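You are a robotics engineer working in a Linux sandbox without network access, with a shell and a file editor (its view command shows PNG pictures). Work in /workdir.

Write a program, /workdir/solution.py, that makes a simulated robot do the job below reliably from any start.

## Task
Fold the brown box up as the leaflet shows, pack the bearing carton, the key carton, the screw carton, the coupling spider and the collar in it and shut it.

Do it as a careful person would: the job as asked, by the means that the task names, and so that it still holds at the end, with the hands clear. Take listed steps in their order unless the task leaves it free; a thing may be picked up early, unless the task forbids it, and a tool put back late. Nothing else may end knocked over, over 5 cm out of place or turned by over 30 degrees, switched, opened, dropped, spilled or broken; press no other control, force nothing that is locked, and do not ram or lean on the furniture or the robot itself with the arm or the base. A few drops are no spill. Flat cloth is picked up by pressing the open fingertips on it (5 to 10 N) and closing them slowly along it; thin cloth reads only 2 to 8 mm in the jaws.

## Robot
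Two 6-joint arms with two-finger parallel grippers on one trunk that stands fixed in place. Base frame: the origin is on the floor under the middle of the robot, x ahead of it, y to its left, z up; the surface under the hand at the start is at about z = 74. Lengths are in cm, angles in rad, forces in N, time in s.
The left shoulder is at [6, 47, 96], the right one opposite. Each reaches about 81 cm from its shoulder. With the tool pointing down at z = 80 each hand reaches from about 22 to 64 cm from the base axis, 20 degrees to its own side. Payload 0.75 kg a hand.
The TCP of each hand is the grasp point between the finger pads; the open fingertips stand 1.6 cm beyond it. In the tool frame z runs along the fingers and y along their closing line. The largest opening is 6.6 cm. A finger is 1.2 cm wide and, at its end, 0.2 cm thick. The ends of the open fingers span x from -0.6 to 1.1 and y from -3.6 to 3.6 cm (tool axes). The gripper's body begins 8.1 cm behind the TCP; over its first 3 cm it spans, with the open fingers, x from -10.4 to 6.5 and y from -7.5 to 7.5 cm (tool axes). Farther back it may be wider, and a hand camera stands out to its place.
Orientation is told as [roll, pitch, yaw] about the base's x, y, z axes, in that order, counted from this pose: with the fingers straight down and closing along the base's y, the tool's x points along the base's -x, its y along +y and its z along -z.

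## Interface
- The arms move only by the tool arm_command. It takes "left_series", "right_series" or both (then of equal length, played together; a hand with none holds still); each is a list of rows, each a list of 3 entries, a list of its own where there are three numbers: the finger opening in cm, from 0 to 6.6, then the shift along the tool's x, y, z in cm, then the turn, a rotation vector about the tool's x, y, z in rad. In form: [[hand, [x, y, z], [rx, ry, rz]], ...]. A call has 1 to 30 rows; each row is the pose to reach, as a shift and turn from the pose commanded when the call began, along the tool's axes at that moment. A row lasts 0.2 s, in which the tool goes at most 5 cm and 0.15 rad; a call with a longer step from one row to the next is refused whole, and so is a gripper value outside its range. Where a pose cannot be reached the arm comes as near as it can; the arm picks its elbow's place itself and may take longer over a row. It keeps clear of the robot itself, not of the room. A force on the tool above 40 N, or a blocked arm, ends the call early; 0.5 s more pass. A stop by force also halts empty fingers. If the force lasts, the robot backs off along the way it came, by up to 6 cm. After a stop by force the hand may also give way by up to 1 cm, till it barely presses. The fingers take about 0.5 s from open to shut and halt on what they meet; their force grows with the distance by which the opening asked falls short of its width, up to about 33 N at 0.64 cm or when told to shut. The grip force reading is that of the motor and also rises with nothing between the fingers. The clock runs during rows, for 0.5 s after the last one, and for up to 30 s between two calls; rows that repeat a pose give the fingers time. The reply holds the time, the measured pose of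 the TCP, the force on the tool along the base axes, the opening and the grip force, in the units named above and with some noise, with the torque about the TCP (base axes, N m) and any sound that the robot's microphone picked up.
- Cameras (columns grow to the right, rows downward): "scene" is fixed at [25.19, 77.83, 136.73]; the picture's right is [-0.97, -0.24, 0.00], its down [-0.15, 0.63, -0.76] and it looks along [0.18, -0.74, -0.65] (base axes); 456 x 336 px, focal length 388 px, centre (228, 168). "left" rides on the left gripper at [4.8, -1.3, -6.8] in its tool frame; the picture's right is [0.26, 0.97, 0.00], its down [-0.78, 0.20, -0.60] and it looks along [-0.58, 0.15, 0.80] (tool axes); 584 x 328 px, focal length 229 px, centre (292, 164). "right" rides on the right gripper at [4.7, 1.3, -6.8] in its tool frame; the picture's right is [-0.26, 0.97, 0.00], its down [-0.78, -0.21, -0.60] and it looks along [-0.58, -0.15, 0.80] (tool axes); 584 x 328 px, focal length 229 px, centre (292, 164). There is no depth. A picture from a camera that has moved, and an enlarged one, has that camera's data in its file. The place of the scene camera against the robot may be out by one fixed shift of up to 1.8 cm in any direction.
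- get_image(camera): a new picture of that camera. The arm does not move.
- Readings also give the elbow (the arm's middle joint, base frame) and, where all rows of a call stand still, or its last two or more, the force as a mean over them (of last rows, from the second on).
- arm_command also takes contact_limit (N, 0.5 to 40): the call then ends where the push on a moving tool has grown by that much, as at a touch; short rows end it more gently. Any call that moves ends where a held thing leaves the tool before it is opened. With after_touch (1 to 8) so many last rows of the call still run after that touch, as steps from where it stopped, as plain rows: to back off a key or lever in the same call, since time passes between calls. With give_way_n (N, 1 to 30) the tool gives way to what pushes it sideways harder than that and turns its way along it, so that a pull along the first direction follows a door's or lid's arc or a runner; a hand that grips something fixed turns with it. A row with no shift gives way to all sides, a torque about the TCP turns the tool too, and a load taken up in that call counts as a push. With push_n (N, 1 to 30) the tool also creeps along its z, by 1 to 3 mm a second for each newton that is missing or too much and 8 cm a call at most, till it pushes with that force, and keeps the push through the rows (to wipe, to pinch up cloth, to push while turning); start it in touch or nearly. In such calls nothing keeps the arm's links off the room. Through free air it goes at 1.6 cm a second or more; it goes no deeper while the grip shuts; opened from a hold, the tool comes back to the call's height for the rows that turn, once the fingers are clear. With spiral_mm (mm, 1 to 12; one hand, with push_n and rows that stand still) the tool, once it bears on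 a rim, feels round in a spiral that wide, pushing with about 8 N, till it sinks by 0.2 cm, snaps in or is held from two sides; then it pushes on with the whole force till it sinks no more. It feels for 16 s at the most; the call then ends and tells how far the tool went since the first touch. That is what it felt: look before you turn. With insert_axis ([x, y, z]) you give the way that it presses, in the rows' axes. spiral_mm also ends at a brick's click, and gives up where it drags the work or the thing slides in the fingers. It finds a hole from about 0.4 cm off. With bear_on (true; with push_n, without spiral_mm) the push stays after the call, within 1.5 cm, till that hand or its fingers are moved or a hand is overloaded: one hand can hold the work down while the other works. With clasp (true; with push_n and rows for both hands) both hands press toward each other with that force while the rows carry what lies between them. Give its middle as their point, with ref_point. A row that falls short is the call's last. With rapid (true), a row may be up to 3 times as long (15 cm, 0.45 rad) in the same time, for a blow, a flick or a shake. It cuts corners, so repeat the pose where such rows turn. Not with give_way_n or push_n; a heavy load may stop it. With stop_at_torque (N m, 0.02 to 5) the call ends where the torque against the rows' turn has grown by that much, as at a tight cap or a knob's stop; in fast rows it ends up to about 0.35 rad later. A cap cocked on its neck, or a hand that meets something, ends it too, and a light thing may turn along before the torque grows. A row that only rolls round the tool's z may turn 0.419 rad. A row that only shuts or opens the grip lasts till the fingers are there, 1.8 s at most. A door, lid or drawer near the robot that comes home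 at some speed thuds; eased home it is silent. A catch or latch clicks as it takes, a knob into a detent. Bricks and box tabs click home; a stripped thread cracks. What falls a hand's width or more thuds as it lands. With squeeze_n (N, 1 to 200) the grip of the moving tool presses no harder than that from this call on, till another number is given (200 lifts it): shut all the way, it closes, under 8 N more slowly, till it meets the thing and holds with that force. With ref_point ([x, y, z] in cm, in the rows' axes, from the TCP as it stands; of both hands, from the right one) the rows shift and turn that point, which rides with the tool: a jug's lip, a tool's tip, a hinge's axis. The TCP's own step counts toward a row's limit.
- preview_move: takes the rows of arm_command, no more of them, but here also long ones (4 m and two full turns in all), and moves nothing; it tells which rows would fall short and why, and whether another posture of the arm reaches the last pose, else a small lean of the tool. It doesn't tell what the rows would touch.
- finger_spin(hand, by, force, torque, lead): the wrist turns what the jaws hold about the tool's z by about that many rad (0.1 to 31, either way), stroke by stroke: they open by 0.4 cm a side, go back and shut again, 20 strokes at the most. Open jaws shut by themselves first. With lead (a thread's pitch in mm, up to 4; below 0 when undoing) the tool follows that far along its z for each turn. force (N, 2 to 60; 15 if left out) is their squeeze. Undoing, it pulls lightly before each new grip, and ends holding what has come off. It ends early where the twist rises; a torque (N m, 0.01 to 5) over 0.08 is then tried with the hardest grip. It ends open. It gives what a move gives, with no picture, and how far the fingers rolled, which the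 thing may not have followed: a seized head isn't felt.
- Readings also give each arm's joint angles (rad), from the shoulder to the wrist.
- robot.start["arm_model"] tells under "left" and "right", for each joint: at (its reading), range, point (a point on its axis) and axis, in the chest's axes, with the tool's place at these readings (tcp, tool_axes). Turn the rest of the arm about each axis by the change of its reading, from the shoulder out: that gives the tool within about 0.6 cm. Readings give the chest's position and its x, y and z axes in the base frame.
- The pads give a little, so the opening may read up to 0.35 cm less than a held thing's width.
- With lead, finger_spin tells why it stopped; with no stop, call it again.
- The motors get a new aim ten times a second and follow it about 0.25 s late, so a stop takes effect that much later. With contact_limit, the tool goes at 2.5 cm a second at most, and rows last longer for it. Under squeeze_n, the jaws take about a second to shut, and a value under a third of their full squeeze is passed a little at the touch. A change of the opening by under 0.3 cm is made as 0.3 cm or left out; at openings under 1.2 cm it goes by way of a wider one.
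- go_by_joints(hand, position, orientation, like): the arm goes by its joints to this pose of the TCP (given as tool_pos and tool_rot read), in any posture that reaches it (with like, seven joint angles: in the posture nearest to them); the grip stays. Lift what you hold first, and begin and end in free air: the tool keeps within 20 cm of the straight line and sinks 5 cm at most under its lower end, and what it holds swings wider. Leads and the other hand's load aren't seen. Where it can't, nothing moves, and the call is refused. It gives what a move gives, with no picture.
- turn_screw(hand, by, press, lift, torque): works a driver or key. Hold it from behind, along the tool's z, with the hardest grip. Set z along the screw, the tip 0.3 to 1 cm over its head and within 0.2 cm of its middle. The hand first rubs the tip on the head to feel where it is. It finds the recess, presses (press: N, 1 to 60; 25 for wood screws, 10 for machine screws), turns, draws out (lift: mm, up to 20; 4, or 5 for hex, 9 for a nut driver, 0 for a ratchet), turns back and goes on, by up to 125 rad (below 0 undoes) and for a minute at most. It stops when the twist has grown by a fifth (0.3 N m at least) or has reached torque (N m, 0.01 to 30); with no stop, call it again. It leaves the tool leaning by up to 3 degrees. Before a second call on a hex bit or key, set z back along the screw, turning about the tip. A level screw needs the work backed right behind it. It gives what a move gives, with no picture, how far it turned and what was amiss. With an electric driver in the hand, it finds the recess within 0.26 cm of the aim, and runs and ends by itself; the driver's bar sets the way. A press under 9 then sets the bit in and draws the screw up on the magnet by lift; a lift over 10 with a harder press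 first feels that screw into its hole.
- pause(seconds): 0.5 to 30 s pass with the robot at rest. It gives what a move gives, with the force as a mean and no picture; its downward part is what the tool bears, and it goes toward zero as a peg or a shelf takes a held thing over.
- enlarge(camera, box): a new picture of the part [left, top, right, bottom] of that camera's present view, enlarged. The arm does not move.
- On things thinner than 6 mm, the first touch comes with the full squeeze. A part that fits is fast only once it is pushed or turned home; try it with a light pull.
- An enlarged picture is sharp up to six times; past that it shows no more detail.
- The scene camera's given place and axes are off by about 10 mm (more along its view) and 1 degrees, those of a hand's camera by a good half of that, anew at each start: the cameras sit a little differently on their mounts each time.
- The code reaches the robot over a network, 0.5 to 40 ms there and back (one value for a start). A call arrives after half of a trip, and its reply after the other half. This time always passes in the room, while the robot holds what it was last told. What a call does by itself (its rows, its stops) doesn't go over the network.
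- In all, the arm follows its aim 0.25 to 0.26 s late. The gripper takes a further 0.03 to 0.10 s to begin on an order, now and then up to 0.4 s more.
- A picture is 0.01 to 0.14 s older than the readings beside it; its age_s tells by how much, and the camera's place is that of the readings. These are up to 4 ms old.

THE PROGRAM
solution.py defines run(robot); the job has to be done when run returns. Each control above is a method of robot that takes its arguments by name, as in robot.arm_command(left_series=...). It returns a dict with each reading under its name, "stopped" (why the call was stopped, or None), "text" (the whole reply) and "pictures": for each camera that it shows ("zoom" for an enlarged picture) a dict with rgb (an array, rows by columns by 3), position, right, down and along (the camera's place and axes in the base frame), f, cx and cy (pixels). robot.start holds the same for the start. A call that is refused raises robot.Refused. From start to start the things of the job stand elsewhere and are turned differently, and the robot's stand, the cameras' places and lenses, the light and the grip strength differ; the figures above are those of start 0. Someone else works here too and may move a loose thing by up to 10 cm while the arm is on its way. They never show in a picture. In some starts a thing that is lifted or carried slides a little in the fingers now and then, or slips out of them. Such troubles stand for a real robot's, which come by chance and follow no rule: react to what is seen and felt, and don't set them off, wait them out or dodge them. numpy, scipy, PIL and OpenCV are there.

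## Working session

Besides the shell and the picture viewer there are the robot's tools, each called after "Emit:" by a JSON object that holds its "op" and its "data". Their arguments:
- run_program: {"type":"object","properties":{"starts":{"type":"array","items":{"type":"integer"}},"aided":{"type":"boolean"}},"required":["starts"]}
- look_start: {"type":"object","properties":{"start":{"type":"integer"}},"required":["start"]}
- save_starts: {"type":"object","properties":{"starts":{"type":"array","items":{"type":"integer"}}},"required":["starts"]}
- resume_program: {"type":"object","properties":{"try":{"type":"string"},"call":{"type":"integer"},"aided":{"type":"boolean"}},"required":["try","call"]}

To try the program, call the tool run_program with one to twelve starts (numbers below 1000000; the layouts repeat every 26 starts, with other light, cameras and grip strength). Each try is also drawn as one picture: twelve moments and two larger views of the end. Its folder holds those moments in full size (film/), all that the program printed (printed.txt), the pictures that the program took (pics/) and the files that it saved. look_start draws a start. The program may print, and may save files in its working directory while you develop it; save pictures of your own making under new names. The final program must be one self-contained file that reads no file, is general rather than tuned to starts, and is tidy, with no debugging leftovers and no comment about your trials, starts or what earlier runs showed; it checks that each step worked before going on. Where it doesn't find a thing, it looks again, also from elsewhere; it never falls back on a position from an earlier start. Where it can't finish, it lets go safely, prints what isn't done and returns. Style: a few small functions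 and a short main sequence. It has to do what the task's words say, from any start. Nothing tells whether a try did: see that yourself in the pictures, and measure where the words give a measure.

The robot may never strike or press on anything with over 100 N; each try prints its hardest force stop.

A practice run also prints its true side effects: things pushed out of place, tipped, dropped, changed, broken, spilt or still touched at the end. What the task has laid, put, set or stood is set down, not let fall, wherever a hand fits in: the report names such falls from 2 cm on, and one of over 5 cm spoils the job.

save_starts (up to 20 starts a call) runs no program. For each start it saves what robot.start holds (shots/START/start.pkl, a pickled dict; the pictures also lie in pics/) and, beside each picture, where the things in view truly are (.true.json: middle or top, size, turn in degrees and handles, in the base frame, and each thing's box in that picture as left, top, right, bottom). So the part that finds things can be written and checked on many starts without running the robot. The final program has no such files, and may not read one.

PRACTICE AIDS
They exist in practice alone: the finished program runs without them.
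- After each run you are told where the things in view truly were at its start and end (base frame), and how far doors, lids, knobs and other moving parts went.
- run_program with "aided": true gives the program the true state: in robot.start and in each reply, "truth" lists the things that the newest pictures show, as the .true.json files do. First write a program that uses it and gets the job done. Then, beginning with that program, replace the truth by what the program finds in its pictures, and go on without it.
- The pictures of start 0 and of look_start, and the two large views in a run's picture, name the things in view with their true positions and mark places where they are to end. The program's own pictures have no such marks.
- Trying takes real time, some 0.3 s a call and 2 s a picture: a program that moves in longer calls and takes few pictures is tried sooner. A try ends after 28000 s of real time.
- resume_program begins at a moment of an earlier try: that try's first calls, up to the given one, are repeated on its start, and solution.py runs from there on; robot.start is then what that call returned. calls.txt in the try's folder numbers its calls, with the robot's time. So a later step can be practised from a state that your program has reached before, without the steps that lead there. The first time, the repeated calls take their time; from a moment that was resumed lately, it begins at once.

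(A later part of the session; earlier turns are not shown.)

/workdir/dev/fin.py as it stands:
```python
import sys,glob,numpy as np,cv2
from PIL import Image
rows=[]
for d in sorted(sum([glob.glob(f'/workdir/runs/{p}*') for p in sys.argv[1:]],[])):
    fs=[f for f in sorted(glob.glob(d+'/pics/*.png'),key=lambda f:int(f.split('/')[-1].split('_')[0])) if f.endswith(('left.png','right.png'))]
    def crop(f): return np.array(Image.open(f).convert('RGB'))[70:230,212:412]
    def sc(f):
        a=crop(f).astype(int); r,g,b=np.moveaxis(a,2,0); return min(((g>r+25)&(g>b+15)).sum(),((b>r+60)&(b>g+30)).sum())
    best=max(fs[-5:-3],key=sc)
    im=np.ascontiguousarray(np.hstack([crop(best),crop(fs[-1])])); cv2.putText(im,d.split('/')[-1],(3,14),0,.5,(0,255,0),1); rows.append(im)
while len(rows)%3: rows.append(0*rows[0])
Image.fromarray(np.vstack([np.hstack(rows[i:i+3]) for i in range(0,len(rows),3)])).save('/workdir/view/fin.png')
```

View /workdir/view/fin.png

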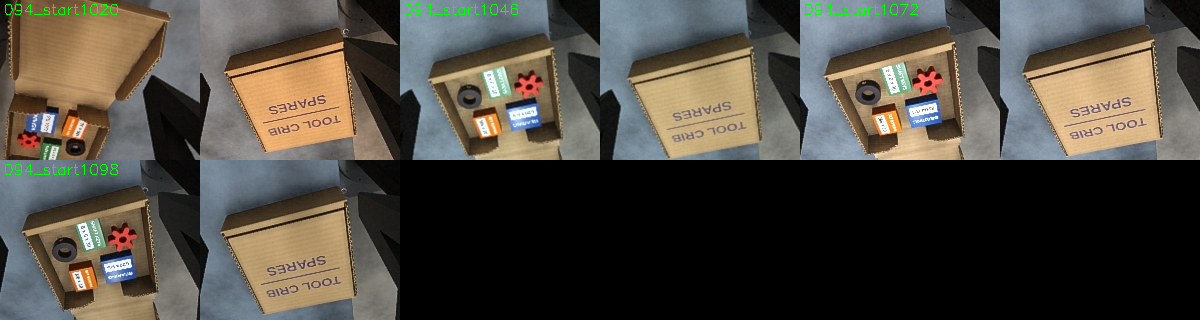

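Emit:
{"op": "run_program", "data": {"starts": [2002,2003,2004,2006,2009,2011,2013,2015,2017,2019,2022,2024]}}

```text
start 2002: the program ran to its end; ended at 1886 s after 918 calls; force stops 0; side effects: none; picture: runs/095_start2002/film.png
truly, at the start (base frame, cm): brown box middle [36.3, 5.6, 74.1], turned 20.0 degrees; bearing carton middle [54.1, 31.9, 74.9], turned 115.0 degrees; brown box inside top [36.2, 5.8, 74.3], turned 20.0 degrees; key carton middle [57.5, 21.7, 74.9], turned -161.0 degrees; screw carton middle [57.4, 11.8, 75.0], turned -88.0 degrees; coupling spider middle [56.2, -9.9, 74.8], turned -112.0 degrees; collar middle [60.3, 4.9, 74.8], turned 147.0 degrees; brown box left front ear middle [30.4, -8.6, 74.1], turned to -0.0 degrees (shut 90.0, open 0.0); brown box wall top middle [41.1, -7.3, 74.1], turned to -0.0 degrees (shut 90.0, open 0.0); brown box front wall middle [40.2, -4.8, 74.1], turned to -0.0 degrees (shut 90.0, open 0.0); brown box inner wall middle [42.1, -9.9, 74.1], turned to 0.0 degrees (shut 90.0, open 0.0); brown box left side middle [26.4, 1.9, 74.1], turned to 0.0 degrees (shut 90.0, open 0.0); brown box right front ear middle [50.1, -1.2, 74.1], turned to -0.0 degrees (shut 90.0, open 0.0); brown box right back ear middle [42.3, 19.6, 74.1], turned to 0.0 degrees (shut 90.0, open 0.0); brown box back wall middle [32.4, 16.0, 74.1], turned to -0.0 degrees (shut 90.0, open 0.0); brown box right lid wing middle [37.6, 29.5, 74.1], turned to 0.0 degrees (shut 90.0, open 0.0)
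truly, at the end (base frame, cm): brown box wall top middle [34.4, -13.8, 78.9], turned to 91.2 degrees (shut 90.0, open 0.0); brown box front wall middle [34.4, -14.1, 76.6], turned to 89.4 degrees (shut 90.0, open 0.0); brown box lid flap middle [34.4, -13.0, 76.9], turned to 86.8 degrees (shut 90.0, open 0.0); brown box inner wall middle [34.4, -13.4, 76.6], turned to 88.0 degrees (shut 90.0, open 0.0); brown box lid middle [34.1, -4.7, 78.9], turned to 92.8 degrees (shut 90.0, open 0.0); brown box left lid wing middle [26.4, -5.3, 77.1], turned to 89.2 degrees (shut 90.0, open 0.0); brown box left side middle [26.0, -5.7, 76.6], turned to 89.7 degrees (shut 90.0, open 0.0); brown box back wall middle [33.9, 3.3, 76.6], turned to 87.4 degrees (shut 90.0, open 0.0); brown box right side middle [42.3, -5.2, 76.6], turned to 89.9 degrees (shut 90.0, open 0.0); key block middle [30.5, 56.5, 76.1], turned -90.0 degrees; small drill bush middle [39.8, 56.0, 75.7], turned -90.0 degrees; small drill bush middle [44.9, 56.0, 75.7], turned -90.0 degrees; large drill bush middle [50.0, 56.0, 75.7], turned -90.0 degrees
truly, parts that move: brown box left front ear turns from 90 (shut) to 0 (open) degrees: -0 at the start, -52.9 to 153.3 on the way, 89.6 at the end; brown box wall top turns from 90 (shut) to 0 (open) degrees: -0 at the start, -0 to 97.1 on the way, 91.2 at the end; brown box front wall turns from 90 (shut) to 0 (open) degrees: -0 at the start, -0.3 to 90.6 on the way, 89.4 at the end; brown box inner wall turns from 90 (shut) to 0 (open) degrees: 0 at the start, -0.1 to 108.9 on the way, 88 at the end; brown box left side turns from 90 (shut) to 0 (open) degrees: 0 at the start, 0 to 153 on the way, 89.7 at the end; brown box right front ear turns from 90 (shut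) to 0 (open) degrees: -0 at the start, -74.1 to 153.8 on the way, 89.6 at the end; brown box right back ear turns from 90 (shut) to 0 (open) degrees: 0 at the start, -74 to 151.9 on the way, 89.4 at the end; brown box back wall turns from 90 (shut) to 0 (open) degrees: -0 at the start, -1.9 to 90.5 on the way, 87.4 at the end

start 2003: the program ran to its end; ended at 1995 s after 977 calls; force stops 0; side effects: none; picture: runs/095_start2003/film.png
truly, at the start (base frame, cm): brown box middle [37.5, 1.2, 74.1], turned -2.0 degrees; bearing carton middle [59.7, 28.5, 74.9], turned -67.0 degrees; brown box inside top [37.5, 1.4, 74.3], turned -2.0 degrees; key carton middle [55.7, 20.1, 74.9], turned -1.0 degrees; screw carton middle [57.6, 10.3, 75.0], turned -99.0 degrees; coupling spider middle [56.2, -0.3, 74.8], turned 34.0 degrees; collar middle [54.1, -16.2, 74.8], turned 179.0 degrees; brown box lid middle [38.3, 22.8, 74.1], turned to 0.0 degrees (shut 90.0, open 0.0); brown box back wall middle [37.9, 12.3, 74.1], turned to -0.0 degrees (shut 90.0, open 0.0); brown box left lid wing middle [28.8, 23.5, 74.1], turned to 0.0 degrees (shut 90.0, open 0.0); brown box front wall middle [37.0, -9.9, 74.1], turned to -0.0 degrees (shut 90.0, open 0.0); brown box left back ear middle [27.4, 12.6, 74.1], turned to 0.0 degrees (shut 90.0, open 0.0); brown box right lid wing middle [47.9, 22.7, 74.1], turned to 0.0 degrees (shut 90.0, open 0.0); brown box wall top middle [36.9, -12.6, 74.1], turned to -0.0 degrees (shut 90.0, open 0.0); brown box inner wall middle [36.8, -15.3, 74.1], turned to 0.0 degrees (shut 90.0, open 0.0); brown box left front ear middle [26.5, -9.6, 74.1], turned to -0.0 degrees (shut 90.0, open 0.0)
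truly, at the end (base frame, cm): brown box wall top middle [33.8, -13.8, 79.0], turned to 90.3 degrees (shut 90.0, open 0.0); brown box front wall middle [33.8, -14.1, 76.6], turned to 89.4 degrees (shut 90.0, open 0.0); brown box inner wall middle [33.8, -13.4, 76.6], turned to 88.8 degrees (shut 90.0, open 0.0); brown box lid flap middle [33.8, -12.9, 76.7], turned to 86.2 degrees (shut 90.0, open 0.0); brown box lid middle [33.6, -4.7, 78.8], turned to 93.5 degrees (shut 90.0, open 0.0); brown box left lid wing middle [25.9, -5.1, 77.0], turned to 89.3 degrees (shut 90.0, open 0.0); brown box left side middle [25.5, -5.6, 76.6], turned to 89.4 degrees (shut 90.0, open 0.0); brown box back wall middle [33.5, 3.4, 76.6], turned to 87.4 degrees (shut 90.0, open 0.0); brown box right side middle [41.8, -5.3, 76.6], turned to 89.7 degrees (shut 90.0, open 0.0); yellow hex key middle [30.5, 51.5, 80.0], turned -90.0 degrees; key block middle [30.5, 51.5, 76.1], turned -90.0 degrees; small drill bush middle [39.8, 51.0, 75.7], turned -90.0 degrees; small drill bush middle [44.9, 51.0, 75.7], turned -90.0 degrees; large drill bush middle [50.0, 51.0, 75.7], turned -90.0 degrees; bush block middle [47.5, 53.5, 74.6], turned -90.0 degrees; large drill bush middle [55.1, 51.0, 75.7], turned -90.0 degrees
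truly, parts that move: brown box lid turns from 90 (shut) to 0 (open) degrees: 0 at the start, -3.3 to 93.5 on the way, 93.5 at the end; brown box back wall turns from 90 (shut) to 0 (open) degrees: -0 at the start, -1.5 to 90.5 on the way, 87.4 at the end; brown box left lid wing turns from 90 (shut) to 0 (open) degrees: 0 at the start, 0 to 155.8 on the way, 89.3 at the end; brown box front wall turns from 90 (shut) to 0 (open) degrees: -0 at the start, -0.2 to 90.6 on the way, 89.4 at the end; brown box left back ear turns from 90 (shut) to 0 (open) degrees: 0 at the start, -58.9 to 153.9 on the way, 89.6 at the end; brown box right lid wing turns from 90 (shut) to 0 (open) degrees: 0 at the start, 0 to 160.5 on the way, 93.9 at the end; brown box wall top turns from 90 (shut) to 0 (open) degrees: -0 at the start, -0.1 to 97.7 on the way, 90.3 at the end; brown box inner wall turns from 90 (shut) to 0 (open) degrees: 0 at the start, 0 to 104.1 on the way, 88.8 at the end
While trying to pack the parts: the bearing carton is not in the fingers

start 2004: the program ran to its end; ended at 1932 s after 977 calls; force stops 0; side effects: none; picture: runs/095_start2004/film.png
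truly, at the start (base frame, cm): brown box middle [34.4, -11.4, 74.1], turned 13.0 degrees; bearing carton middle [55.2, 10.7, 74.9], turned -59.0 degrees; brown box inside top [34.3, -11.2, 74.3], turned 13.0 degrees; key carton middle [57.1, -1.5, 74.9], turned 0.0 degrees; screw carton middle [58.9, 20.6, 75.0], turned 54.0 degrees; coupling spider middle [55.0, -14.7, 74.8], turned -100.0 degrees; collar middle [60.6, -22.3, 74.8], turned 92.0 degrees; brown box front wall middle [36.8, -22.2, 74.1], turned to -0.0 degrees (shut 90.0, open 0.0); brown box wall top middle [37.4, -24.9, 74.1], turned to -0.0 degrees (shut 90.0, open 0.0); brown box right front ear middle [47.2, -20.0, 74.1], turned to -0.0 degrees (shut 90.0, open 0.0); brown box inner wall middle [38.1, -27.5, 74.1], turned to 0.0 degrees (shut 90.0, open 0.0); brown box right side middle [44.7, -9.0, 74.1], turned to 0.0 degrees (shut 90.0, open 0.0); brown box left front ear middle [26.6, -24.7, 74.1], turned to -0.0 degrees (shut 90.0, open 0.0); brown box left side middle [24.1, -13.7, 74.1], turned to 0.0 degrees (shut 90.0, open 0.0); brown box lid middle [29.6, 9.7, 74.1], turned to 0.0 degrees (shut 90.0, open 0.0); brown box right lid wing middle [38.8, 12.1, 74.1], turned to 0.0 degrees (shut 90.0, open 0.0)
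truly, at the end (base frame, cm): brown box wall top middle [32.6, -14.6, 78.9], turned to 90.9 degrees (shut 90.0, open 0.0); brown box front wall middle [32.6, -14.9, 76.6], turned to 89.4 degrees (shut 90.0, open 0.0); brown box inner wall middle [32.6, -14.2, 76.6], turned to 88.2 degrees (shut 90.0, open 0.0); brown box lid flap middle [32.6, -13.8, 76.8], turned to 86.3 degrees (shut 90.0, open 0.0); yellow hex key middle [30.5, 41.5, 80.0], turned -90.0 degrees; brown box lid middle [32.8, -5.6, 78.8], turned to 93.4 degrees (shut 90.0, open 0.0); brown box left lid wing middle [25.1, -5.6, 77.0], turned to 88.6 degrees (shut 90.0, open 0.0); brown box left side middle [24.6, -6.0, 76.6], turned to 89.4 degrees (shut 90.0, open 0.0); brown box back wall middle [33.0, 2.5, 76.6], turned to 87.4 degrees (shut 90.0, open 0.0); brown box right side middle [41.0, -6.5, 76.6], turned to 89.6 degrees (shut 90.0, open 0.0); key block middle [30.5, 41.5, 76.1], turned -90.0 degrees; small drill bush middle [39.8, 41.0, 75.7], turned -90.0 degrees; small drill bush middle [44.9, 41.0, 75.7], turned -90.0 degrees; rest button middle [42.4, 46.0, 75.5], turned -90.0 degrees; large drill bush middle [50.0, 41.0, 75.7], turned -90.0 degrees; bush block middle [47.5, 43.5, 74.6], turned -90.0 degrees
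truly, parts that move: brown box front wall turns from 90 (shut) to 0 (open) degrees: -0 at the start, -0.2 to 90.5 on the way, 89.4 at the end; brown box wall top turns from 90 (shut) to 0 (open) degrees: -0 at the start, -0 to 96.9 on the way, 90.9 at the end; brown box right front ear turns from 90 (shut) to 0 (open) degrees: -0 at the start, -75.8 to 153.9 on the way, 89.6 at the end; brown box inner wall turns from 90 (shut) to 0 (open) degrees: 0 at the start, 0 to 107.3 on the way, 88.2 at the end; brown box right side turns from 90 (shut) to 0 (open) degrees: 0 at the start, 0 to 160 on the way, 89.6 at the end; brown box left front ear turns from 90 (shut) to 0 (open) degrees: -0 at the start, -59.9 to 154.3 on the way, 89.6 at the end; brown box left side turns from 90 (shut) to 0 (open) degrees: 0 at the start, 0 to 155.1 on the way, 89.4 at the end; brown box lid turns from 90 (shut) to 0 (open) degrees: 0 at the start, -3.3 to 93.4 on the way, 93.4 at the end

start 2006: the program ran to its end; ended at 1960 s after 980 calls; force stops 0; side effects: none; picture: runs/095_start2006/film.png
truly, at the start (base frame, cm): brown box middle [39.3, -7.5, 74.1], turned 15.0 degrees; bearing carton middle [51.0, 17.0, 74.9], turned 77.0 degrees; brown box inside top [39.3, -7.4, 74.3], turned 15.0 degrees; key carton middle [61.3, -8.3, 74.9], turned -106.0 degrees; screw carton middle [55.6, 5.9, 75.0], turned -74.0 degrees; coupling spider middle [60.2, -20.5, 74.8], turned 64.0 degrees; collar middle [60.5, -30.6, 74.8], turned 117.0 degrees; brown box left lid wing middle [24.6, 11.3, 74.1], turned to 0.0 degrees (shut 90.0, open 0.0); brown box left back ear middle [26.4, 0.5, 74.1], turned to 0.0 degrees (shut 90.0, open 0.0); brown box lid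 middle [33.9, 13.4, 74.1], turned to 0.0 degrees (shut 90.0, open 0.0); brown box back wall middle [36.6, 3.2, 74.1], turned to -0.0 degrees (shut 90.0, open 0.0); brown box left front ear middle [31.9, -21.0, 74.1], turned to -0.0 degrees (shut 90.0, open 0.0); yellow hex key middle [30.5, 31.5, 80.0], turned -90.0 degrees; brown box wall top middle [42.8, -20.9, 74.1], turned to -0.0 degrees (shut 90.0, open 0.0); brown box front wall middle [42.1, -18.2, 74.1], turned to -0.0 degrees (shut 90.0, open 0.0); brown box inner wall middle [43.5, -23.5, 74.1], turned to 0.0 degrees (shut 90.0, open 0.0)
truly, at the end (base frame, cm): yellow hex key middle [30.5, 31.5, 80.0], turned -90.0 degrees; brown box wall top middle [34.1, -13.8, 78.9], turned to 90.6 degrees (shut 90.0, open 0.0); brown box front wall middle [34.1, -14.1, 76.6], turned to 89.4 degrees (shut 90.0, open 0.0); key block middle [30.5, 31.5, 76.1], turned -90.0 degrees; brown box inner wall middle [34.1, -13.4, 76.6], turned to 88.5 degrees (shut 90.0, open 0.0); brown box lid flap middle [34.0, -12.9, 76.7], turned to 86.2 degrees (shut 90.0, open 0.0); small drill bush middle [39.8, 31.0, 75.7], turned -90.0 degrees; brown box lid middle [33.9, -4.7, 78.8], turned to 93.5 degrees (shut 90.0, open 0.0); small drill bush middle [44.9, 31.0, 75.7], turned -90.0 degrees; rest button middle [42.4, 36.0, 75.5], turned -90.0 degrees; brown box left lid wing middle [26.2, -5.1, 77.0], turned to 89.3 degrees (shut 90.0, open 0.0); brown box left side middle [25.8, -5.5, 76.6], turned to 89.4 degrees (shut 90.0, open 0.0); brown box back wall middle [33.8, 3.4, 76.6], turned to 87.4 degrees (shut 90.0, open 0.0); brown box right side middle [42.1, -5.3, 76.6], turned to 90.0 degrees (shut 90.0, open 0.0); large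 drill bush middle [50.0, 31.0, 75.7], turned -90.0 degrees; star knob middle [30.0, 42.2, 75.1], turned -90.0 degrees
truly, parts that move: brown box left lid wing turns from 90 (shut) to 0 (open) degrees: 0 at the start, 0 to 155.3 on the way, 89.3 at the end; brown box left back ear turns from 90 (shut) to 0 (open) degrees: 0 at the start, -60.4 to 154.3 on the way, 89.4 at the end; brown box lid turns from 90 (shut) to 0 (open) degrees: 0 at the start, -3.3 to 93.5 on the way, 93.5 at the end; brown box back wall turns from 90 (shut) to 0 (open) degrees: -0 at the start, -2.4 to 90.5 on the way, 87.4 at the end; brown box left front ear turns from 90 (shut) to 0 (open) degrees: -0 at the start, -60.5 to 153.8 on the way, 89.6 at the end; brown box wall top turns from 90 (shut) to 0 (open) degrees: -0 at the start, -0 to 97.3 on the way, 90.6 at the end; brown box front wall turns from 90 (shut) to 0 (open) degrees: -0 at the start, -0.2 to 90.6 on the way, 89.4 at the end; brown box inner wall turns from 90 (shut) to 0 (open) degrees: 0 at the start, 0 to 109 on the way, 88.5 at the end

start 2009: the program ran to its end; ended at 1993 s after 1004 calls; force stops 0; side effects: none; picture: runs/095_start2009/film.png
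truly, at the start (base frame, cm): brown box middle [34.0, 5.6, 74.1], turned 11.0 degrees; bearing carton middle [52.5, 30.3, 74.9], turned 167.0 degrees; brown box inside top [33.9, 5.8, 74.3], turned 11.0 degrees; key carton middle [58.9, 6.5, 74.9], turned -159.0 degrees; screw carton middle [57.6, 16.7, 75.0], turned -55.0 degrees; coupling spider middle [48.4, -14.2, 74.8], turned -100.0 degrees; collar middle [56.9, -8.4, 74.8], turned 179.0 degrees; brown box back wall middle [32.0, 16.5, 74.1], turned to -0.0 degrees (shut 90.0, open 0.0); brown box right back ear middle [42.3, 18.4, 74.1], turned to 0.0 degrees (shut 90.0, open 0.0); brown box lid middle [30.0, 26.9, 74.1], turned to 0.0 degrees (shut 90.0, open 0.0); brown box right lid wing middle [39.4, 28.9, 74.1], turned to 0.0 degrees (shut 90.0, open 0.0); brown box inner wall middle [37.0, -10.6, 74.1], turned to 0.0 degrees (shut 90.0, open 0.0); brown box wall top middle [36.5, -8.0, 74.1], turned to -0.0 degrees (shut 90.0, open 0.0); brown box front wall middle [36.0, -5.3, 74.1], turned to -0.0 degrees (shut 90.0, open 0.0); brown box left back ear middle [21.6, 14.5, 74.1], turned to 0.0 degrees (shut 90.0, open 0.0); brown box right side middle [44.4, 7.6, 74.1], turned to 0.0 degrees (shut 90.0, open 0.0)
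truly, at the end (base frame, cm): brown box wall top middle [33.7, -13.2, 79.0], turned to 90.5 degrees (shut 90.0, open 0.0); brown box front wall middle [33.8, -13.5, 76.6], turned to 89.4 degrees (shut 90.0, open 0.0); brown box lid flap middle [33.7, -12.4, 76.9], turned to 86.7 degrees (shut 90.0, open 0.0); brown box inner wall middle [33.7, -12.8, 76.6], turned to 88.7 degrees (shut 90.0, open 0.0); brown box lid middle [33.5, -4.1, 78.9], turned to 93.0 degrees (shut 90.0, open 0.0); brown box left lid wing middle [25.8, -4.7, 77.0], turned to 88.8 degrees (shut 90.0, open 0.0); brown box left side middle [25.3, -5.1, 76.6], turned to 89.3 degrees (shut 90.0, open 0.0); brown box back wall middle [33.3, 3.9, 76.6], turned to 87.4 degrees (shut 90.0, open 0.0); brown box right side middle [41.7, -4.6, 76.6], turned to 89.8 degrees (shut 90.0, open 0.0); yellow hex key middle [30.5, 51.5, 80.0], turned -90.0 degrees; key block middle [30.5, 51.5, 76.1], turned -90.0 degrees; small drill bush middle [39.8, 51.0, 75.7], turned -90.0 degrees; small drill bush middle [44.9, 51.0, 75.7], turned -90.0 degrees; large drill bush middle [50.0, 51.0, 75.7], turned -90.0 degrees; rest button middle [42.4, 56.0, 75.5], turned -90.0 degrees; bush block middle [47.5, 53.5, 74.6], turned -90.0 degrees
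truly, parts that move: brown box back wall turns from 90 (shut) to 0 (open) degrees: -0 at the start, -1.7 to 90.5 on the way, 87.4 at the end; brown box right back ear turns from 90 (shut) to 0 (open) degrees: 0 at the start, -73.1 to 151 on the way, 89.4 at the end; brown box lid turns from 90 (shut) to 0 (open) degrees: 0 at the start, -3.3 to 93 on the way, 93 at the end; brown box right lid wing turns from 90 (shut) to 0 (open) degrees: 0 at the start, 0 to 161.6 on the way, 95 at the end; brown box inner wall turns from 90 (shut) to 0 (open) degrees: 0 at the start, 0 to 102.5 on the way, 88.7 at the end; brown box wall top turns from 90 (shut) to 0 (open) degrees: -0 at the start, -0.1 to 97.3 on the way, 90.5 at the end; brown box front wall turns from 90 (shut) to 0 (open) degrees: -0 at the start, -0.2 to 90.5 on the way, 89.4 at the end; brown box left back ear turns from 90 (shut) to 0 (open) degrees: 0 at the start, -55.3 to 154 on the way, 89.4 at the end

start 2011: the program ran to its end; ended at 1763 s after 863 calls; force stops 0; side effects: none; picture: runs/095_start2011/film.png
truly, at the start (base frame, cm): brown box middle [35.6, 10.2, 74.1], turned 10.0 degrees; bearing carton middle [61.1, 35.1, 74.9], turned 5.0 degrees; brown box inside top [35.5, 10.4, 74.3], turned 10.0 degrees; key carton middle [54.4, 23.8, 74.9], turned -145.0 degrees; screw carton middle [57.8, 11.0, 75.0], turned -22.0 degrees; coupling spider middle [59.3, 3.7, 74.8], turned -33.0 degrees; collar middle [52.7, -10.3, 74.8], turned 61.0 degrees; brown box lid middle [31.7, 31.5, 74.1], turned to 0.0 degrees (shut 90.0, open 0.0); brown box right lid wing middle [41.0, 33.5, 74.1], turned to 0.0 degrees (shut 90.0, open 0.0); brown box back wall middle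 [33.6, 21.1, 74.1], turned to -0.0 degrees (shut 90.0, open 0.0); brown box right back ear middle [44.0, 22.9, 74.1], turned to 0.0 degrees (shut 90.0, open 0.0); brown box left lid wing middle [22.2, 30.1, 74.1], turned to 0.0 degrees (shut 90.0, open 0.0); brown box lid flap middle [29.9, 41.4, 74.1], turned to 0.0 degrees (shut 90.0, open 0.0); yellow hex key middle [30.5, 56.5, 80.0], turned -90.0 degrees; brown box left back ear middle [23.2, 19.1, 74.1], turned to 0.0 degrees (shut 90.0, open 0.0); brown box right side middle [46.0, 12.1, 74.1], turned to 0.0 degrees (shut 90.0, open 0.0)
truly, at the end (base frame, cm): brown box wall top middle [33.5, -14.5, 79.0], turned to 89.1 degrees (shut 90.0, open 0.0); brown box front wall middle [33.5, -14.8, 76.6], turned to 89.4 degrees (shut 90.0, open 0.0); brown box lid flap middle [33.5, -13.7, 76.9], turned to 86.8 degrees (shut 90.0, open 0.0); brown box inner wall middle [33.5, -14.1, 76.6], turned to 90.1 degrees (shut 90.0, open 0.0); brown box lid middle [33.5, -5.4, 78.9], turned to 92.8 degrees (shut 90.0, open 0.0); brown box left lid wing middle [25.8, -5.7, 77.1], turned to 89.0 degrees (shut 90.0, open 0.0); brown box left side middle [25.3, -6.1, 76.6], turned to 89.3 degrees (shut 90.0, open 0.0); brown box back wall middle [33.5, 2.6, 76.6], turned to 87.4 degrees (shut 90.0, open 0.0); brown box right side middle [41.7, -6.2, 76.6], turned to 89.8 degrees (shut 90.0, open 0.0); key block middle [30.5, 56.5, 76.1], turned -90.0 degrees; small drill bush middle [39.8, 56.0, 75.7], turned -90.0 degrees; small drill bush middle [44.9, 56.0, 75.7], turned -90.0 degrees; large drill bush middle [50.0, 56.0, 75.7], turned -90.0 degrees
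truly, parts that move: brown box lid turns from 90 (shut) to 0 (open) degrees: 0 at the start, -3.3 to 92.8 on the way, 92.8 at the end; brown box right lid wing turns from 90 (shut) to 0 (open) degrees: 0 at the start, 0 to 162.1 on the way, 95.6 at the end; brown box back wall turns from 90 (shut) to 0 (open) degrees: -0 at the start, -1.9 to 90.5 on the way, 87.4 at the end; brown box right back ear turns from 90 (shut) to 0 (open) degrees: 0 at the start, -75.1 to 152.6 on the way, 89.4 at the end; brown box left lid wing turns from 90 (shut) to 0 (open) degrees: 0 at the start, 0 to 153.8 on the way, 89 at the end; brown box lid flap turns from 90 (shut) to 0 (open) degrees: 0 at the start, 0 to 117.9 on the way, 86.8 at the end; brown box left back ear turns from 90 (shut) to 0 (open) degrees: 0 at the start, -63.7 to 153.4 on the way, 89.4 at the end; brown box right side turns from 90 (shut) to 0 (open) degrees: 0 at the start, 0 to 159.8 on the way, 89.8 at the end

start 2013: the program ran to its end; ended at 1998 s after 1001 calls; force stops 0; side effects: none; picture: runs/095_start2013/film.png
truly, at the start (base frame, cm): brown box middle [34.2, 8.4, 74.1], turned -11.0 degrees; bearing carton middle [55.8, 25.7, 74.9], turned -49.0 degrees; brown box inside top [34.2, 8.6, 74.3], turned -11.0 degrees; key carton middle [57.3, 17.9, 74.9], turned 13.0 degrees; screw carton middle [67.1, -12.5, 75.0], turned 1.0 degrees; coupling spider middle [56.3, 9.4, 74.8], turned -125.0 degrees; collar middle [54.6, -6.4, 74.8], turned 125.0 degrees; brown box lid middle [38.1, 29.7, 74.1], turned to 0.0 degrees (shut 90.0, open 0.0); brown box back wall middle [36.2, 19.3, 74.1], turned to -0.0 degrees (shut 90.0, open 0.0); brown box right lid wing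 middle [47.6, 28.2, 74.1], turned to 0.0 degrees (shut 90.0, open 0.0); brown box right back ear middle [46.5, 17.3, 74.1], turned to 0.0 degrees (shut 90.0, open 0.0); brown box left lid wing middle [28.8, 31.7, 74.1], turned to 0.0 degrees (shut 90.0, open 0.0); brown box lid flap middle [39.9, 39.6, 74.1], turned to 0.0 degrees (shut 90.0, open 0.0); brown box left back ear middle [25.8, 21.2, 74.1], turned to 0.0 degrees (shut 90.0, open 0.0); yellow hex key middle [30.5, 51.5, 80.0], turned -90.0 degrees; brown box right side middle [44.5, 6.5, 74.1], turned to 0.0 degrees (shut 90.0, open 0.0)
truly, at the end (base frame, cm): brown box wall top middle [34.0, -14.0, 78.9], turned to 91.0 degrees (shut 90.0, open 0.0); brown box front wall middle [34.0, -14.4, 76.6], turned to 89.4 degrees (shut 90.0, open 0.0); brown box lid flap middle [34.0, -13.2, 76.9], turned to 86.8 degrees (shut 90.0, open 0.0); brown box inner wall middle [34.0, -13.6, 76.6], turned to 88.1 degrees (shut 90.0, open 0.0); brown box lid middle [33.9, -5.0, 78.9], turned to 92.8 degrees (shut 90.0, open 0.0); brown box left lid wing middle [26.1, -5.4, 77.1], turned to 89.3 degrees (shut 90.0, open 0.0); brown box left side middle [25.7, -5.8, 76.6], turned to 89.3 degrees (shut 90.0, open 0.0); brown box back wall middle [33.7, 3.1, 76.6], turned to 87.4 degrees (shut 90.0, open 0.0); brown box right side middle [42.0, -5.5, 76.6], turned to 90.9 degrees (shut 90.0, open 0.0); yellow hex key middle [30.5, 51.5, 80.0], turned -90.0 degrees; key block middle [30.5, 51.5, 76.1], turned -90.0 degrees; small drill bush middle [39.8, 51.0, 75.7], turned -90.0 degrees; small drill bush middle [44.9, 51.0, 75.7], turned -90.0 degrees; large drill bush middle [50.0, 51.0, 75.7], turned -90.0 degrees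; bush block middle [47.5, 53.5, 74.6], turned -90.0 degrees; large drill bush middle [55.1, 51.0, 75.7], turned -90.0 degrees
truly, parts that move: brown box lid turns from 90 (shut) to 0 (open) degrees: 0 at the start, -3.1 to 92.8 on the way, 92.8 at the end; brown box back wall turns from 90 (shut) to 0 (open) degrees: -0 at the start, -2.2 to 90.5 on the way, 87.4 at the end; brown box right lid wing turns from 90 (shut) to 0 (open) degrees: 0 at the start, 0 to 164.6 on the way, 97.5 at the end; brown box right back ear turns from 90 (shut) to 0 (open) degrees: 0 at the start, -75.5 to 153.2 on the way, 89.5 at the end; brown box left lid wing turns from 90 (shut) to 0 (open) degrees: 0 at the start, 0 to 156.3 on the way, 89.3 at the end; brown box lid flap turns from 90 (shut) to 0 (open) degrees: 0 at the start, 0 to 119.8 on the way, 86.8 at the end; brown box left back ear turns from 90 (shut) to 0 (open) degrees: 0 at the start, -38.4 to 153.7 on the way, 89.4 at the end; brown box right side turns from 90 (shut) to 0 (open) degrees: 0 at the start, 0 to 159.9 on the way, 90.9 at the end

start 2015: the program ran to its end; ended at 2060 s after 1025 calls; force stops 0; side effects: none; picture: runs/095_start2015/film.png
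truly, at the start (base frame, cm): brown box middle [36.4, -6.7, 74.1], turned 21.0 degrees; bearing carton middle [56.0, -1.0, 74.9], turned -37.0 degrees; brown box inside top [36.4, -6.6, 74.3], turned 21.0 degrees; key carton middle [50.1, 17.0, 74.9], turned 100.0 degrees; screw carton middle [61.9, -9.6, 75.0], turned 141.0 degrees; coupling spider middle [55.4, -23.1, 74.8], turned -72.0 degrees; collar middle [58.0, -36.6, 74.8], turned -106.0 degrees; brown box left front ear middle [30.7, -21.0, 74.1], turned to -0.0 degrees (shut 90.0, open 0.0); brown box wall top middle [41.4, -19.6, 74.1], turned to -0.0 degrees (shut 90.0, open 0.0); brown box inner wall middle [42.4, -22.1, 74.1], turned to 0.0 degrees (shut 90.0, open 0.0); brown box front wall middle [40.5, -17.1, 74.1], turned to -0.0 degrees (shut 90.0, open 0.0); brown box back wall middle [32.4, 3.6, 74.1], turned to -0.0 degrees (shut 90.0, open 0.0); brown box left side middle [26.6, -10.6, 74.1], turned to 0.0 degrees (shut 90.0, open 0.0); brown box right back ear middle [42.3, 7.4, 74.1], turned to 0.0 degrees (shut 90.0, open 0.0); brown box lid middle [28.6, 13.4, 74.1], turned to 0.0 degrees (shut 90.0, open 0.0); brown box right front ear middle [50.3, -13.4, 74.1], turned to -0.0 degrees (shut 90.0, open 0.0)
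truly, at the end (base frame, cm): yellow hex key middle [30.5, 31.5, 80.0], turned -90.0 degrees; brown box wall top middle [34.2, -13.6, 79.0], turned to 89.6 degrees (shut 90.0, open 0.0); brown box front wall middle [34.2, -14.0, 76.6], turned to 89.4 degrees (shut 90.0, open 0.0); brown box lid flap middle [34.2, -12.8, 76.9], turned to 86.9 degrees (shut 90.0, open 0.0); brown box inner wall middle [34.2, -13.3, 76.6], turned to 89.6 degrees (shut 90.0, open 0.0); key block middle [30.5, 31.5, 76.1], turned -90.0 degrees; small drill bush middle [39.8, 31.0, 75.7], turned -90.0 degrees; brown box lid middle [33.9, -4.6, 78.9], turned to 92.8 degrees (shut 90.0, open 0.0); small drill bush middle [44.9, 31.0, 75.7], turned -90.0 degrees; rest button middle [42.4, 36.0, 75.5], turned -90.0 degrees; brown box left lid wing middle [26.2, -5.1, 77.1], turned to 89.1 degrees (shut 90.0, open 0.0); brown box left side middle [25.8, -5.5, 76.6], turned to 89.7 degrees (shut 90.0, open 0.0); brown box back wall middle [33.7, 3.5, 76.6], turned to 87.4 degrees (shut 90.0, open 0.0); brown box right side middle [42.1, -5.0, 76.6], turned to 89.9 degrees (shut 90.0, open 0.0); star knob middle [30.0, 42.2, 75.1], turned -90.0 degrees; large drill bush middle [50.0, 31.0, 75.7], turned -90.0 degrees
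truly, parts that move: brown box left front ear turns from 90 (shut) to 0 (open) degrees: -0 at the start, -56.4 to 154.3 on the way, 89.6 at the end; brown box wall top turns from 90 (shut) to 0 (open) degrees: -0 at the start, -0.1 to 97.6 on the way, 89.6 at the end; brown box inner wall turns from 90 (shut) to 0 (open) degrees: 0 at the start, 0 to 108.6 on the way, 89.6 at the end; brown box front wall turns from 90 (shut) to 0 (open) degrees: -0 at the start, -0.2 to 90.5 on the way, 89.4 at the end; brown box back wall turns from 90 (shut) to 0 (open) degrees: -0 at the start, -1.6 to 90.5 on the way, 87.4 at the end; brown box left side turns from 90 (shut) to 0 (open) degrees: 0 at the start, 0 to 154 on the way, 89.7 at the end; brown box right back ear turns from 90 (shut) to 0 (open) degrees: 0 at the start, -75 to 152.7 on the way, 89.4 at the end; brown box lid turns from 90 (shut) to 0 (open) degrees: 0 at the start, -3.3 to 92.8 on the way, 92.8 at the end
While trying to pack the parts: stopped in row 5 (right hand): the held thing left the tool; the commanded pose is now the measured one

start 2017: the program ran to its end; ended at 1746 s after 860 calls; force stops 0; side effects: none; picture: runs/095_start2017/film.png
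truly, at the start (base frame, cm): brown box middle [36.3, 6.8, 74.1], turned -7.0 degrees; bearing carton middle [59.1, 23.6, 74.9], turned -30.0 degrees; brown box inside top [36.3, 6.9, 74.3], turned -7.0 degrees; key carton middle [59.8, 14.4, 74.9], turned 170.0 degrees; screw carton middle [54.7, 8.1, 75.0], turned -165.0 degrees; coupling spider middle [58.1, 1.0, 74.8], turned -35.0 degrees; collar middle [58.6, -11.3, 74.8], turned -172.0 degrees; brown box lid middle [39.1, 28.2, 74.1], turned to 0.0 degrees (shut 90.0, open 0.0); brown box wall top middle [34.5, -6.9, 74.1], turned to -0.0 degrees (shut 90.0, open 0.0); brown box inner wall middle [34.2, -9.6, 74.1], turned to 0.0 degrees (shut 90.0, open 0.0); brown box front wall middle [34.9, -4.2, 74.1], turned to -0.0 degrees (shut 90.0, open 0.0); brown box back wall middle [37.7, 17.8, 74.1], turned to -0.0 degrees (shut 90.0, open 0.0); brown box left lid wing middle [29.6, 29.8, 74.1], turned to 0.0 degrees (shut 90.0, open 0.0); brown box right lid wing middle [48.6, 27.3, 74.1], turned to 0.0 degrees (shut 90.0, open 0.0); brown box left front ear middle [24.4, -3.0, 74.1], turned to -0.0 degrees (shut 90.0, open 0.0); brown box right front ear middle [45.3, -5.7, 74.1], turned to -0.0 degrees (shut 90.0, open 0.0)
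truly, at the end (base frame, cm): brown box wall top middle [33.5, -14.7, 79.0], turned to 90.2 degrees (shut 90.0, open 0.0); brown box front wall middle [33.5, -15.1, 76.6], turned to 89.4 degrees (shut 90.0, open 0.0); brown box lid flap middle [33.5, -13.9, 76.9], turned to 86.8 degrees (shut 90.0, open 0.0); brown box inner wall middle [33.5, -14.4, 76.6], turned to 89.0 degrees (shut 90.0, open 0.0); brown box lid middle [33.4, -5.7, 78.9], turned to 92.8 degrees (shut 90.0, open 0.0); brown box left lid wing middle [25.7, -6.0, 77.1], turned to 89.7 degrees (shut 90.0, open 0.0); brown box left side middle [25.3, -6.4, 76.6], turned to 89.7 degrees (shut 90.0, open 0.0); brown box right side middle [41.6, -6.4, 76.6], turned to 89.8 degrees (shut 90.0, open 0.0); brown box back wall middle [33.4, 2.4, 76.6], turned to 87.4 degrees (shut 90.0, open 0.0); yellow hex key middle [30.5, 51.5, 80.0], turned -90.0 degrees; key block middle [30.5, 51.5, 76.1], turned -90.0 degrees; small drill bush middle [39.8, 51.0, 75.7], turned -90.0 degrees; small drill bush middle [44.9, 51.0, 75.7], turned -90.0 degrees; large drill bush middle [50.0, 51.0, 75.7], turned -90.0 degrees; rest button middle [42.4, 56.0, 75.5], turned -90.0 degrees; bush block middle [47.5, 53.5, 74.6], turned -90.0 degrees
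truly, parts that move: brown box lid turns from 90 (shut) to 0 (open) degrees: 0 at the start, -3.7 to 92.8 on the way, 92.8 at the end; brown box wall top turns from 90 (shut) to 0 (open) degrees: -0 at the start, -0 to 97 on the way, 90.2 at the end; brown box inner wall turns from 90 (shut) to 0 (open) degrees: 0 at the start, 0 to 108.8 on the way, 89 at the end; brown box front wall turns from 90 (shut) to 0 (open) degrees: -0 at the start, -0.2 to 90.6 on the way, 89.4 at the end; brown box back wall turns from 90 (shut) to 0 (open) degrees: -0 at the start, -2.7 to 90.5 on the way, 87.4 at the end; brown box left lid wing turns from 90 (shut) to 0 (open) degrees: 0 at the start, 0 to 155.5 on the way, 89.7 at the end; brown box right lid wing turns from 90 (shut) to 0 (open) degrees: 0 at the start, 0 to 160.2 on the way, 93.9 at the end; brown box left front ear turns from 90 (shut) to 0 (open) degrees: -0 at the start, -62 to 153.4 on the way, 89.6 at the end

start 2019: the program ran to its end; ended at 1787 s after 882 calls; force stops 0; side effects: none; picture: runs/095_start2019/film.png
truly, at the start (base frame, cm): brown box middle [34.8, 2.0, 74.1], turned 2.0 degrees; bearing carton middle [59.6, 17.3, 74.9], turned -93.0 degrees; brown box inside top [34.8, 2.2, 74.3], turned 2.0 degrees; key carton middle [54.4, 9.2, 74.9], turned -106.0 degrees; screw carton middle [57.0, -0.6, 75.0], turned 59.0 degrees; coupling spider middle [59.1, -12.1, 74.8], turned 162.0 degrees; collar middle [57.5, -25.2, 74.8], turned -1.0 degrees; brown box wall top middle [35.4, -11.8, 74.1], turned to -0.0 degrees (shut 90.0, open 0.0); brown box inner wall middle [35.5, -14.5, 74.1], turned to 0.0 degrees (shut 90.0, open 0.0); brown box front wall middle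 [35.2, -9.0, 74.1], turned to -0.0 degrees (shut 90.0, open 0.0); brown box left front ear middle [24.7, -9.7, 74.1], turned to -0.0 degrees (shut 90.0, open 0.0); brown box right front ear middle [45.8, -8.7, 74.1], turned to -0.0 degrees (shut 90.0, open 0.0); brown box left back ear middle [23.8, 12.6, 74.1], turned to 0.0 degrees (shut 90.0, open 0.0); brown box left side middle [24.2, 1.6, 74.1], turned to 0.0 degrees (shut 90.0, open 0.0); brown box back wall middle [34.3, 13.1, 74.1], turned to -0.0 degrees (shut 90.0, open 0.0); brown box right side middle [45.3, 2.5, 74.1], turned to 0.0 degrees (shut 90.0, open 0.0)
truly, at the end (base frame, cm): brown box wall top middle [34.2, -13.8, 79.0], turned to 89.6 degrees (shut 90.0, open 0.0); brown box front wall middle [34.2, -14.1, 76.6], turned to 89.4 degrees (shut 90.0, open 0.0); brown box lid flap middle [34.2, -12.9, 76.9], turned to 86.9 degrees (shut 90.0, open 0.0); brown box inner wall middle [34.2, -13.4, 76.6], turned to 89.5 degrees (shut 90.0, open 0.0); yellow hex key middle [30.5, 41.5, 80.0], turned -90.0 degrees; brown box lid middle [33.9, -4.7, 78.9], turned to 92.8 degrees (shut 90.0, open 0.0); brown box left lid wing middle [26.2, -5.2, 77.1], turned to 89.1 degrees (shut 90.0, open 0.0); brown box left side middle [25.8, -5.6, 76.6], turned to 89.2 degrees (shut 90.0, open 0.0); key block middle [30.5, 41.5, 76.1], turned -90.0 degrees; brown box back wall middle [33.7, 3.3, 76.6], turned to 87.4 degrees (shut 90.0, open 0.0); brown box right side middle [42.1, -5.2, 76.6], turned to 89.4 degrees (shut 90.0, open 0.0); small drill bush middle [39.8, 41.0, 75.7], turned -90.0 degrees; small drill bush middle [44.9, 41.0, 75.7], turned -90.0 degrees; rest button middle [42.4, 46.0, 75.5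], turned -90.0 degrees; large drill bush middle [50.0, 41.0, 75.7], turned -90.0 degrees; bush block middle [47.5, 43.5, 74.6], turned -90.0 degrees
truly, parts that move: brown box wall top turns from 90 (shut) to 0 (open) degrees: -0 at the start, -0 to 97.8 on the way, 89.6 at the end; brown box inner wall turns from 90 (shut) to 0 (open) degrees: 0 at the start, 0 to 104.5 on the way, 89.5 at the end; brown box front wall turns from 90 (shut) to 0 (open) degrees: -0 at the start, -0.2 to 90.6 on the way, 89.4 at the end; brown box left front ear turns from 90 (shut) to 0 (open) degrees: -0 at the start, -65.7 to 154 on the way, 89.6 at the end; brown box right front ear turns from 90 (shut) to 0 (open) degrees: -0 at the start, -75.5 to 153.1 on the way, 89.6 at the end; brown box left back ear turns from 90 (shut) to 0 (open) degrees: 0 at the start, -65.6 to 153.3 on the way, 89.4 at the end; brown box left side turns from 90 (shut) to 0 (open) degrees: 0 at the start, 0 to 156.8 on the way, 89.2 at the end; brown box back wall turns from 90 (shut) to 0 (open) degrees: -0 at the start, -1.1 to 90.5 on the way, 87.4 at the end

start 2022: the program ran to its end; ended at 1984 s after 989 calls; force stops 1, the hardest at 40 N; side effects: none; picture: runs/095_start2022/film.png
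truly, at the start (base frame, cm): brown box middle [39.0, -7.5, 74.1], turned 168.0 degrees; bearing carton middle [53.0, 25.5, 74.9], turned 17.0 degrees; brown box inside top [38.9, -7.6, 74.3], turned 168.0 degrees; key carton middle [57.0, 7.5, 74.9], turned -79.0 degrees; screw carton middle [58.7, -2.7, 75.0], turned 160.0 degrees; coupling spider middle [57.1, -14.2, 74.8], turned 165.0 degrees; collar middle [66.9, -23.8, 74.8], turned 83.0 degrees; brown box back wall middle [36.7, -18.3, 74.1], turned to 0.0 degrees (shut 90.0, open 0.0); brown box right front ear middle [31.0, 5.7, 74.1], turned to -0.0 degrees (shut 90.0, open 0.0); brown box lid middle [34.4, -28.6, 74.1], turned to 0.0 degrees (shut 90.0, open 0.0); brown box left back ear middle [47.0, -20.4, 74.1], turned to 0.0 degrees (shut 90.0, open 0.0); brown box inner wall middle [42.4, 8.7, 74.1], turned to 0.0 degrees (shut 90.0, open 0.0); brown box right back ear middle [26.4, -16.0, 74.1], turned to 0.0 degrees (shut 90.0, open 0.0); brown box wall top middle [41.9, 6.0, 74.1], turned to 0.0 degrees (shut 90.0, open 0.0); brown box left lid wing middle [43.7, -30.9, 74.1], turned to 0.0 degrees (shut 90.0, open 0.0); brown box front wall middle [41.3, 3.4, 74.1], turned to -0.0 degrees (shut 90.0, open 0.0)
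truly, at the end (base frame, cm): brown box wall top middle [33.1, 7.7, 79.0], turned to 90.2 degrees (shut 90.0, open 0.0); brown box front wall middle [33.1, 8.1, 76.6], turned to 89.4 degrees (shut 90.0, open 0.0); brown box inner wall middle [33.1, 7.3, 76.6], turned to 89.0 degrees (shut 90.0, open 0.0); brown box lid flap middle [33.2, 6.9, 76.7], turned to 86.4 degrees (shut 90.0, open 0.0); brown box lid middle [33.3, -1.3, 78.8], turned to 93.3 degrees (shut 90.0, open 0.0); brown box right lid wing middle [25.6, -1.2, 77.0], turned to 89.3 degrees (shut 90.0, open 0.0); brown box right side middle [25.1, -0.8, 76.6], turned to 89.4 degrees (shut 90.0, open 0.0); brown box back wall middle [33.5, -9.4, 76.6], turned to 87.6 degrees (shut 90.0, open 0.0); brown box left side middle [41.5, -0.5, 76.6], turned to 89.5 degrees (shut 90.0, open 0.0); key block middle [30.5, 41.5, 76.1], turned -90.0 degrees; small drill bush middle [39.8, 41.0, 75.7], turned -90.0 degrees; small drill bush middle [44.9, 41.0, 75.7], turned -90.0 degrees; large drill bush middle [50.0, 41.0, 75.7], turned -90.0 degrees; rest button middle [42.4, 46.0, 75.5], turned -90.0 degrees; bush block middle [47.5, 43.5, 74.6], turned -90.0 degrees; rest button middle [47.5, 46.0, 75.5], turned -90.0 degrees
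truly, parts that move: brown box back wall turns from 90 (shut) to 0 (open) degrees: 0 at the start, -1.9 to 90.5 on the way, 87.6 at the end; brown box right front ear turns from 90 (shut) to 0 (open) degrees: -0 at the start, -50.6 to 152.6 on the way, 89.6 at the end; brown box lid turns from 90 (shut) to 0 (open) degrees: 0 at the start, -3.3 to 93.3 on the way, 93.3 at the end; brown box left back ear turns from 90 (shut) to 0 (open) degrees: 0 at the start, -75.4 to 151.5 on the way, 89.4 at the end; brown box inner wall turns from 90 (shut) to 0 (open) degrees: 0 at the start, 0 to 111.2 on the way, 89 at the end; brown box right back ear turns from 90 (shut) to 0 (open) degrees: 0 at the start, -50.5 to 154 on the way, 89.4 at the end; brown box wall top turns from 90 (shut) to 0 (open) degrees: 0 at the start, -0.1 to 96.4 on the way, 90.2 at the end; brown box left lid wing turns from 90 (shut) to 0 (open) degrees: 0 at the start, 0 to 161.5 on the way, 94.1 at the end
While trying to lift the inner wall: stopped in row 1 (left hand): the force on the tool passed its limit at 40 N (the readings are from after the stop); the commanded pose is now the measured one

start 2024: the program ran to its end; ended at 1999 s after 1015 calls; force stops 0; side effects: none; picture: runs/095_start2024/film.png
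truly, at the start (base frame, cm): brown box middle [35.2, 4.2, 74.1], turned 28.0 degrees; bearing carton middle [59.6, 22.6, 74.9], turned 97.0 degrees; brown box inside top [35.2, 4.3, 74.3], turned 28.0 degrees; key carton middle [55.0, 9.1, 74.9], turned 53.0 degrees; screw carton middle [56.2, -0.2, 75.0], turned -89.0 degrees; coupling spider middle [54.7, -10.1, 74.8], turned 2.0 degrees; collar middle [56.7, -17.9, 74.8], turned -36.0 degrees; brown box inner wall middle [43.1, -10.4, 74.1], turned to 0.0 degrees (shut 90.0, open 0.0); brown box left front ear middle [31.3, -10.7, 74.1], turned to -0.0 degrees (shut 90.0, open 0.0); brown box wall top middle [41.8, -8.0, 74.1], turned to -0.0 degrees (shut 90.0, open 0.0); brown box front wall middle [40.5, -5.6, 74.1], turned to -0.0 degrees (shut 90.0, open 0.0); brown box back wall middle [30.0, 13.9, 74.1], turned to -0.0 degrees (shut 90.0, open 0.0); brown box right back ear middle [39.3, 18.9, 74.1], turned to 0.0 degrees (shut 90.0, open 0.0); brown box left side middle [25.9, -0.8, 74.1], turned to 0.0 degrees (shut 90.0, open 0.0); brown box right side middle [44.5, 9.2, 74.1], turned to -0.0 degrees (shut 90.0, open 0.0); brown box right front ear middle [49.9, -0.7, 74.1], turned to -0.0 degrees (shut 90.0, open 0.0)
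truly, at the end (base frame, cm): brown box middle [34.0, -6.1, 74.1], turned 1.0 degrees; brown box wall top middle [34.1, -14.4, 79.0], turned to 90.2 degrees (shut 90.0, open 0.0); brown box front wall middle [34.1, -14.8, 76.6], turned to 89.4 degrees (shut 90.0, open 0.0); brown box lid flap middle [34.1, -13.6, 76.9], turned to 86.9 degrees (shut 90.0, open 0.0); brown box inner wall middle [34.1, -14.1, 76.6], turned to 89.0 degrees (shut 90.0, open 0.0); yellow hex key middle [30.5, 41.5, 80.0], turned -90.0 degrees; brown box lid middle [33.9, -5.4, 78.9], turned to 92.8 degrees (shut 90.0, open 0.0); brown box left lid wing middle [26.2, -5.8, 77.1], turned to 88.7 degrees (shut 90.0, open 0.0); brown box left side middle [25.8, -6.2, 76.6], turned to 89.2 degrees (shut 90.0, open 0.0); brown box back wall middle [33.8, 2.7, 76.6], turned to 87.4 degrees (shut 90.0, open 0.0); key block middle [30.5, 41.5, 76.1], turned -90.0 degrees; brown box right side middle [42.1, -5.9, 76.6], turned to 89.9 degrees (shut 90.0, open 0.0); small drill bush middle [39.8, 41.0, 75.7], turned -90.0 degrees; small drill bush middle [44.9, 41.0, 75.7], turned -90.0 degrees; rest button middle [42.4, 46.0, 75.5], turned -90.0 degrees; large drill bush middle [50.0, 41.0, 75.7], turned -90.0 degrees
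truly, parts that move: brown box inner wall turns from 90 (shut) to 0 (open) degrees: 0 at the start, -0.1 to 109.2 on the way, 89 at the end; brown box left front ear turns from 90 (shut) to 0 (open) degrees: -0 at the start, -54.6 to 153.5 on the way, 89.6 at the end; brown box wall top turns from 90 (shut) to 0 (open) degrees: -0 at the start, -0.1 to 97.5 on the way, 90.2 at the end; brown box front wall turns from 90 (shut) to 0 (open) degrees: -0 at the start, -0.2 to 90.6 on the way, 89.4 at the end; brown box back wall turns from 90 (shut) to 0 (open) degrees: -0 at the start, -1.4 to 90.5 on the way, 87.4 at the end; brown box right back ear turns from 90 (shut) to 0 (open) degrees: 0 at the start, -74.8 to 152.4 on the way, 89.4 at the end; brown box left side turns from 90 (shut) to 0 (open) degrees: 0 at the start, 0 to 153.5 on the way, 89.2 at the end; brown box right side turns from 90 (shut) to 0 (open) degrees: -0 at the start, -0 to 159.7 on the way, 89.9 at the end
```

```bash
cd /workdir && python dev/fin.py 095 && for d in runs/095_*; do echo "== $d"; cat $d/printed.txt | head -8; done
```

```text
== runs/095_start2002
== runs/095_start2003
While trying to pack the parts: the bearing carton is not in the fingers
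== runs/095_start2004
== runs/095_start2006
== runs/095_start2009
== runs/095_start2011
== runs/095_start2013
== runs/095_start2015
While trying to pack the parts: stopped in row 5 (right hand): the held thing left the tool; the commanded pose is now the measured one
== runs/095_start2017
== runs/095_start2019
== runs/095_start2022
While trying to lift the inner wall: stopped in row 1 (left hand): the force on the tool passed its limit at 40 N (the readings are from after the stop); the commanded pose is now the measured one
== runs/095_start2024
```

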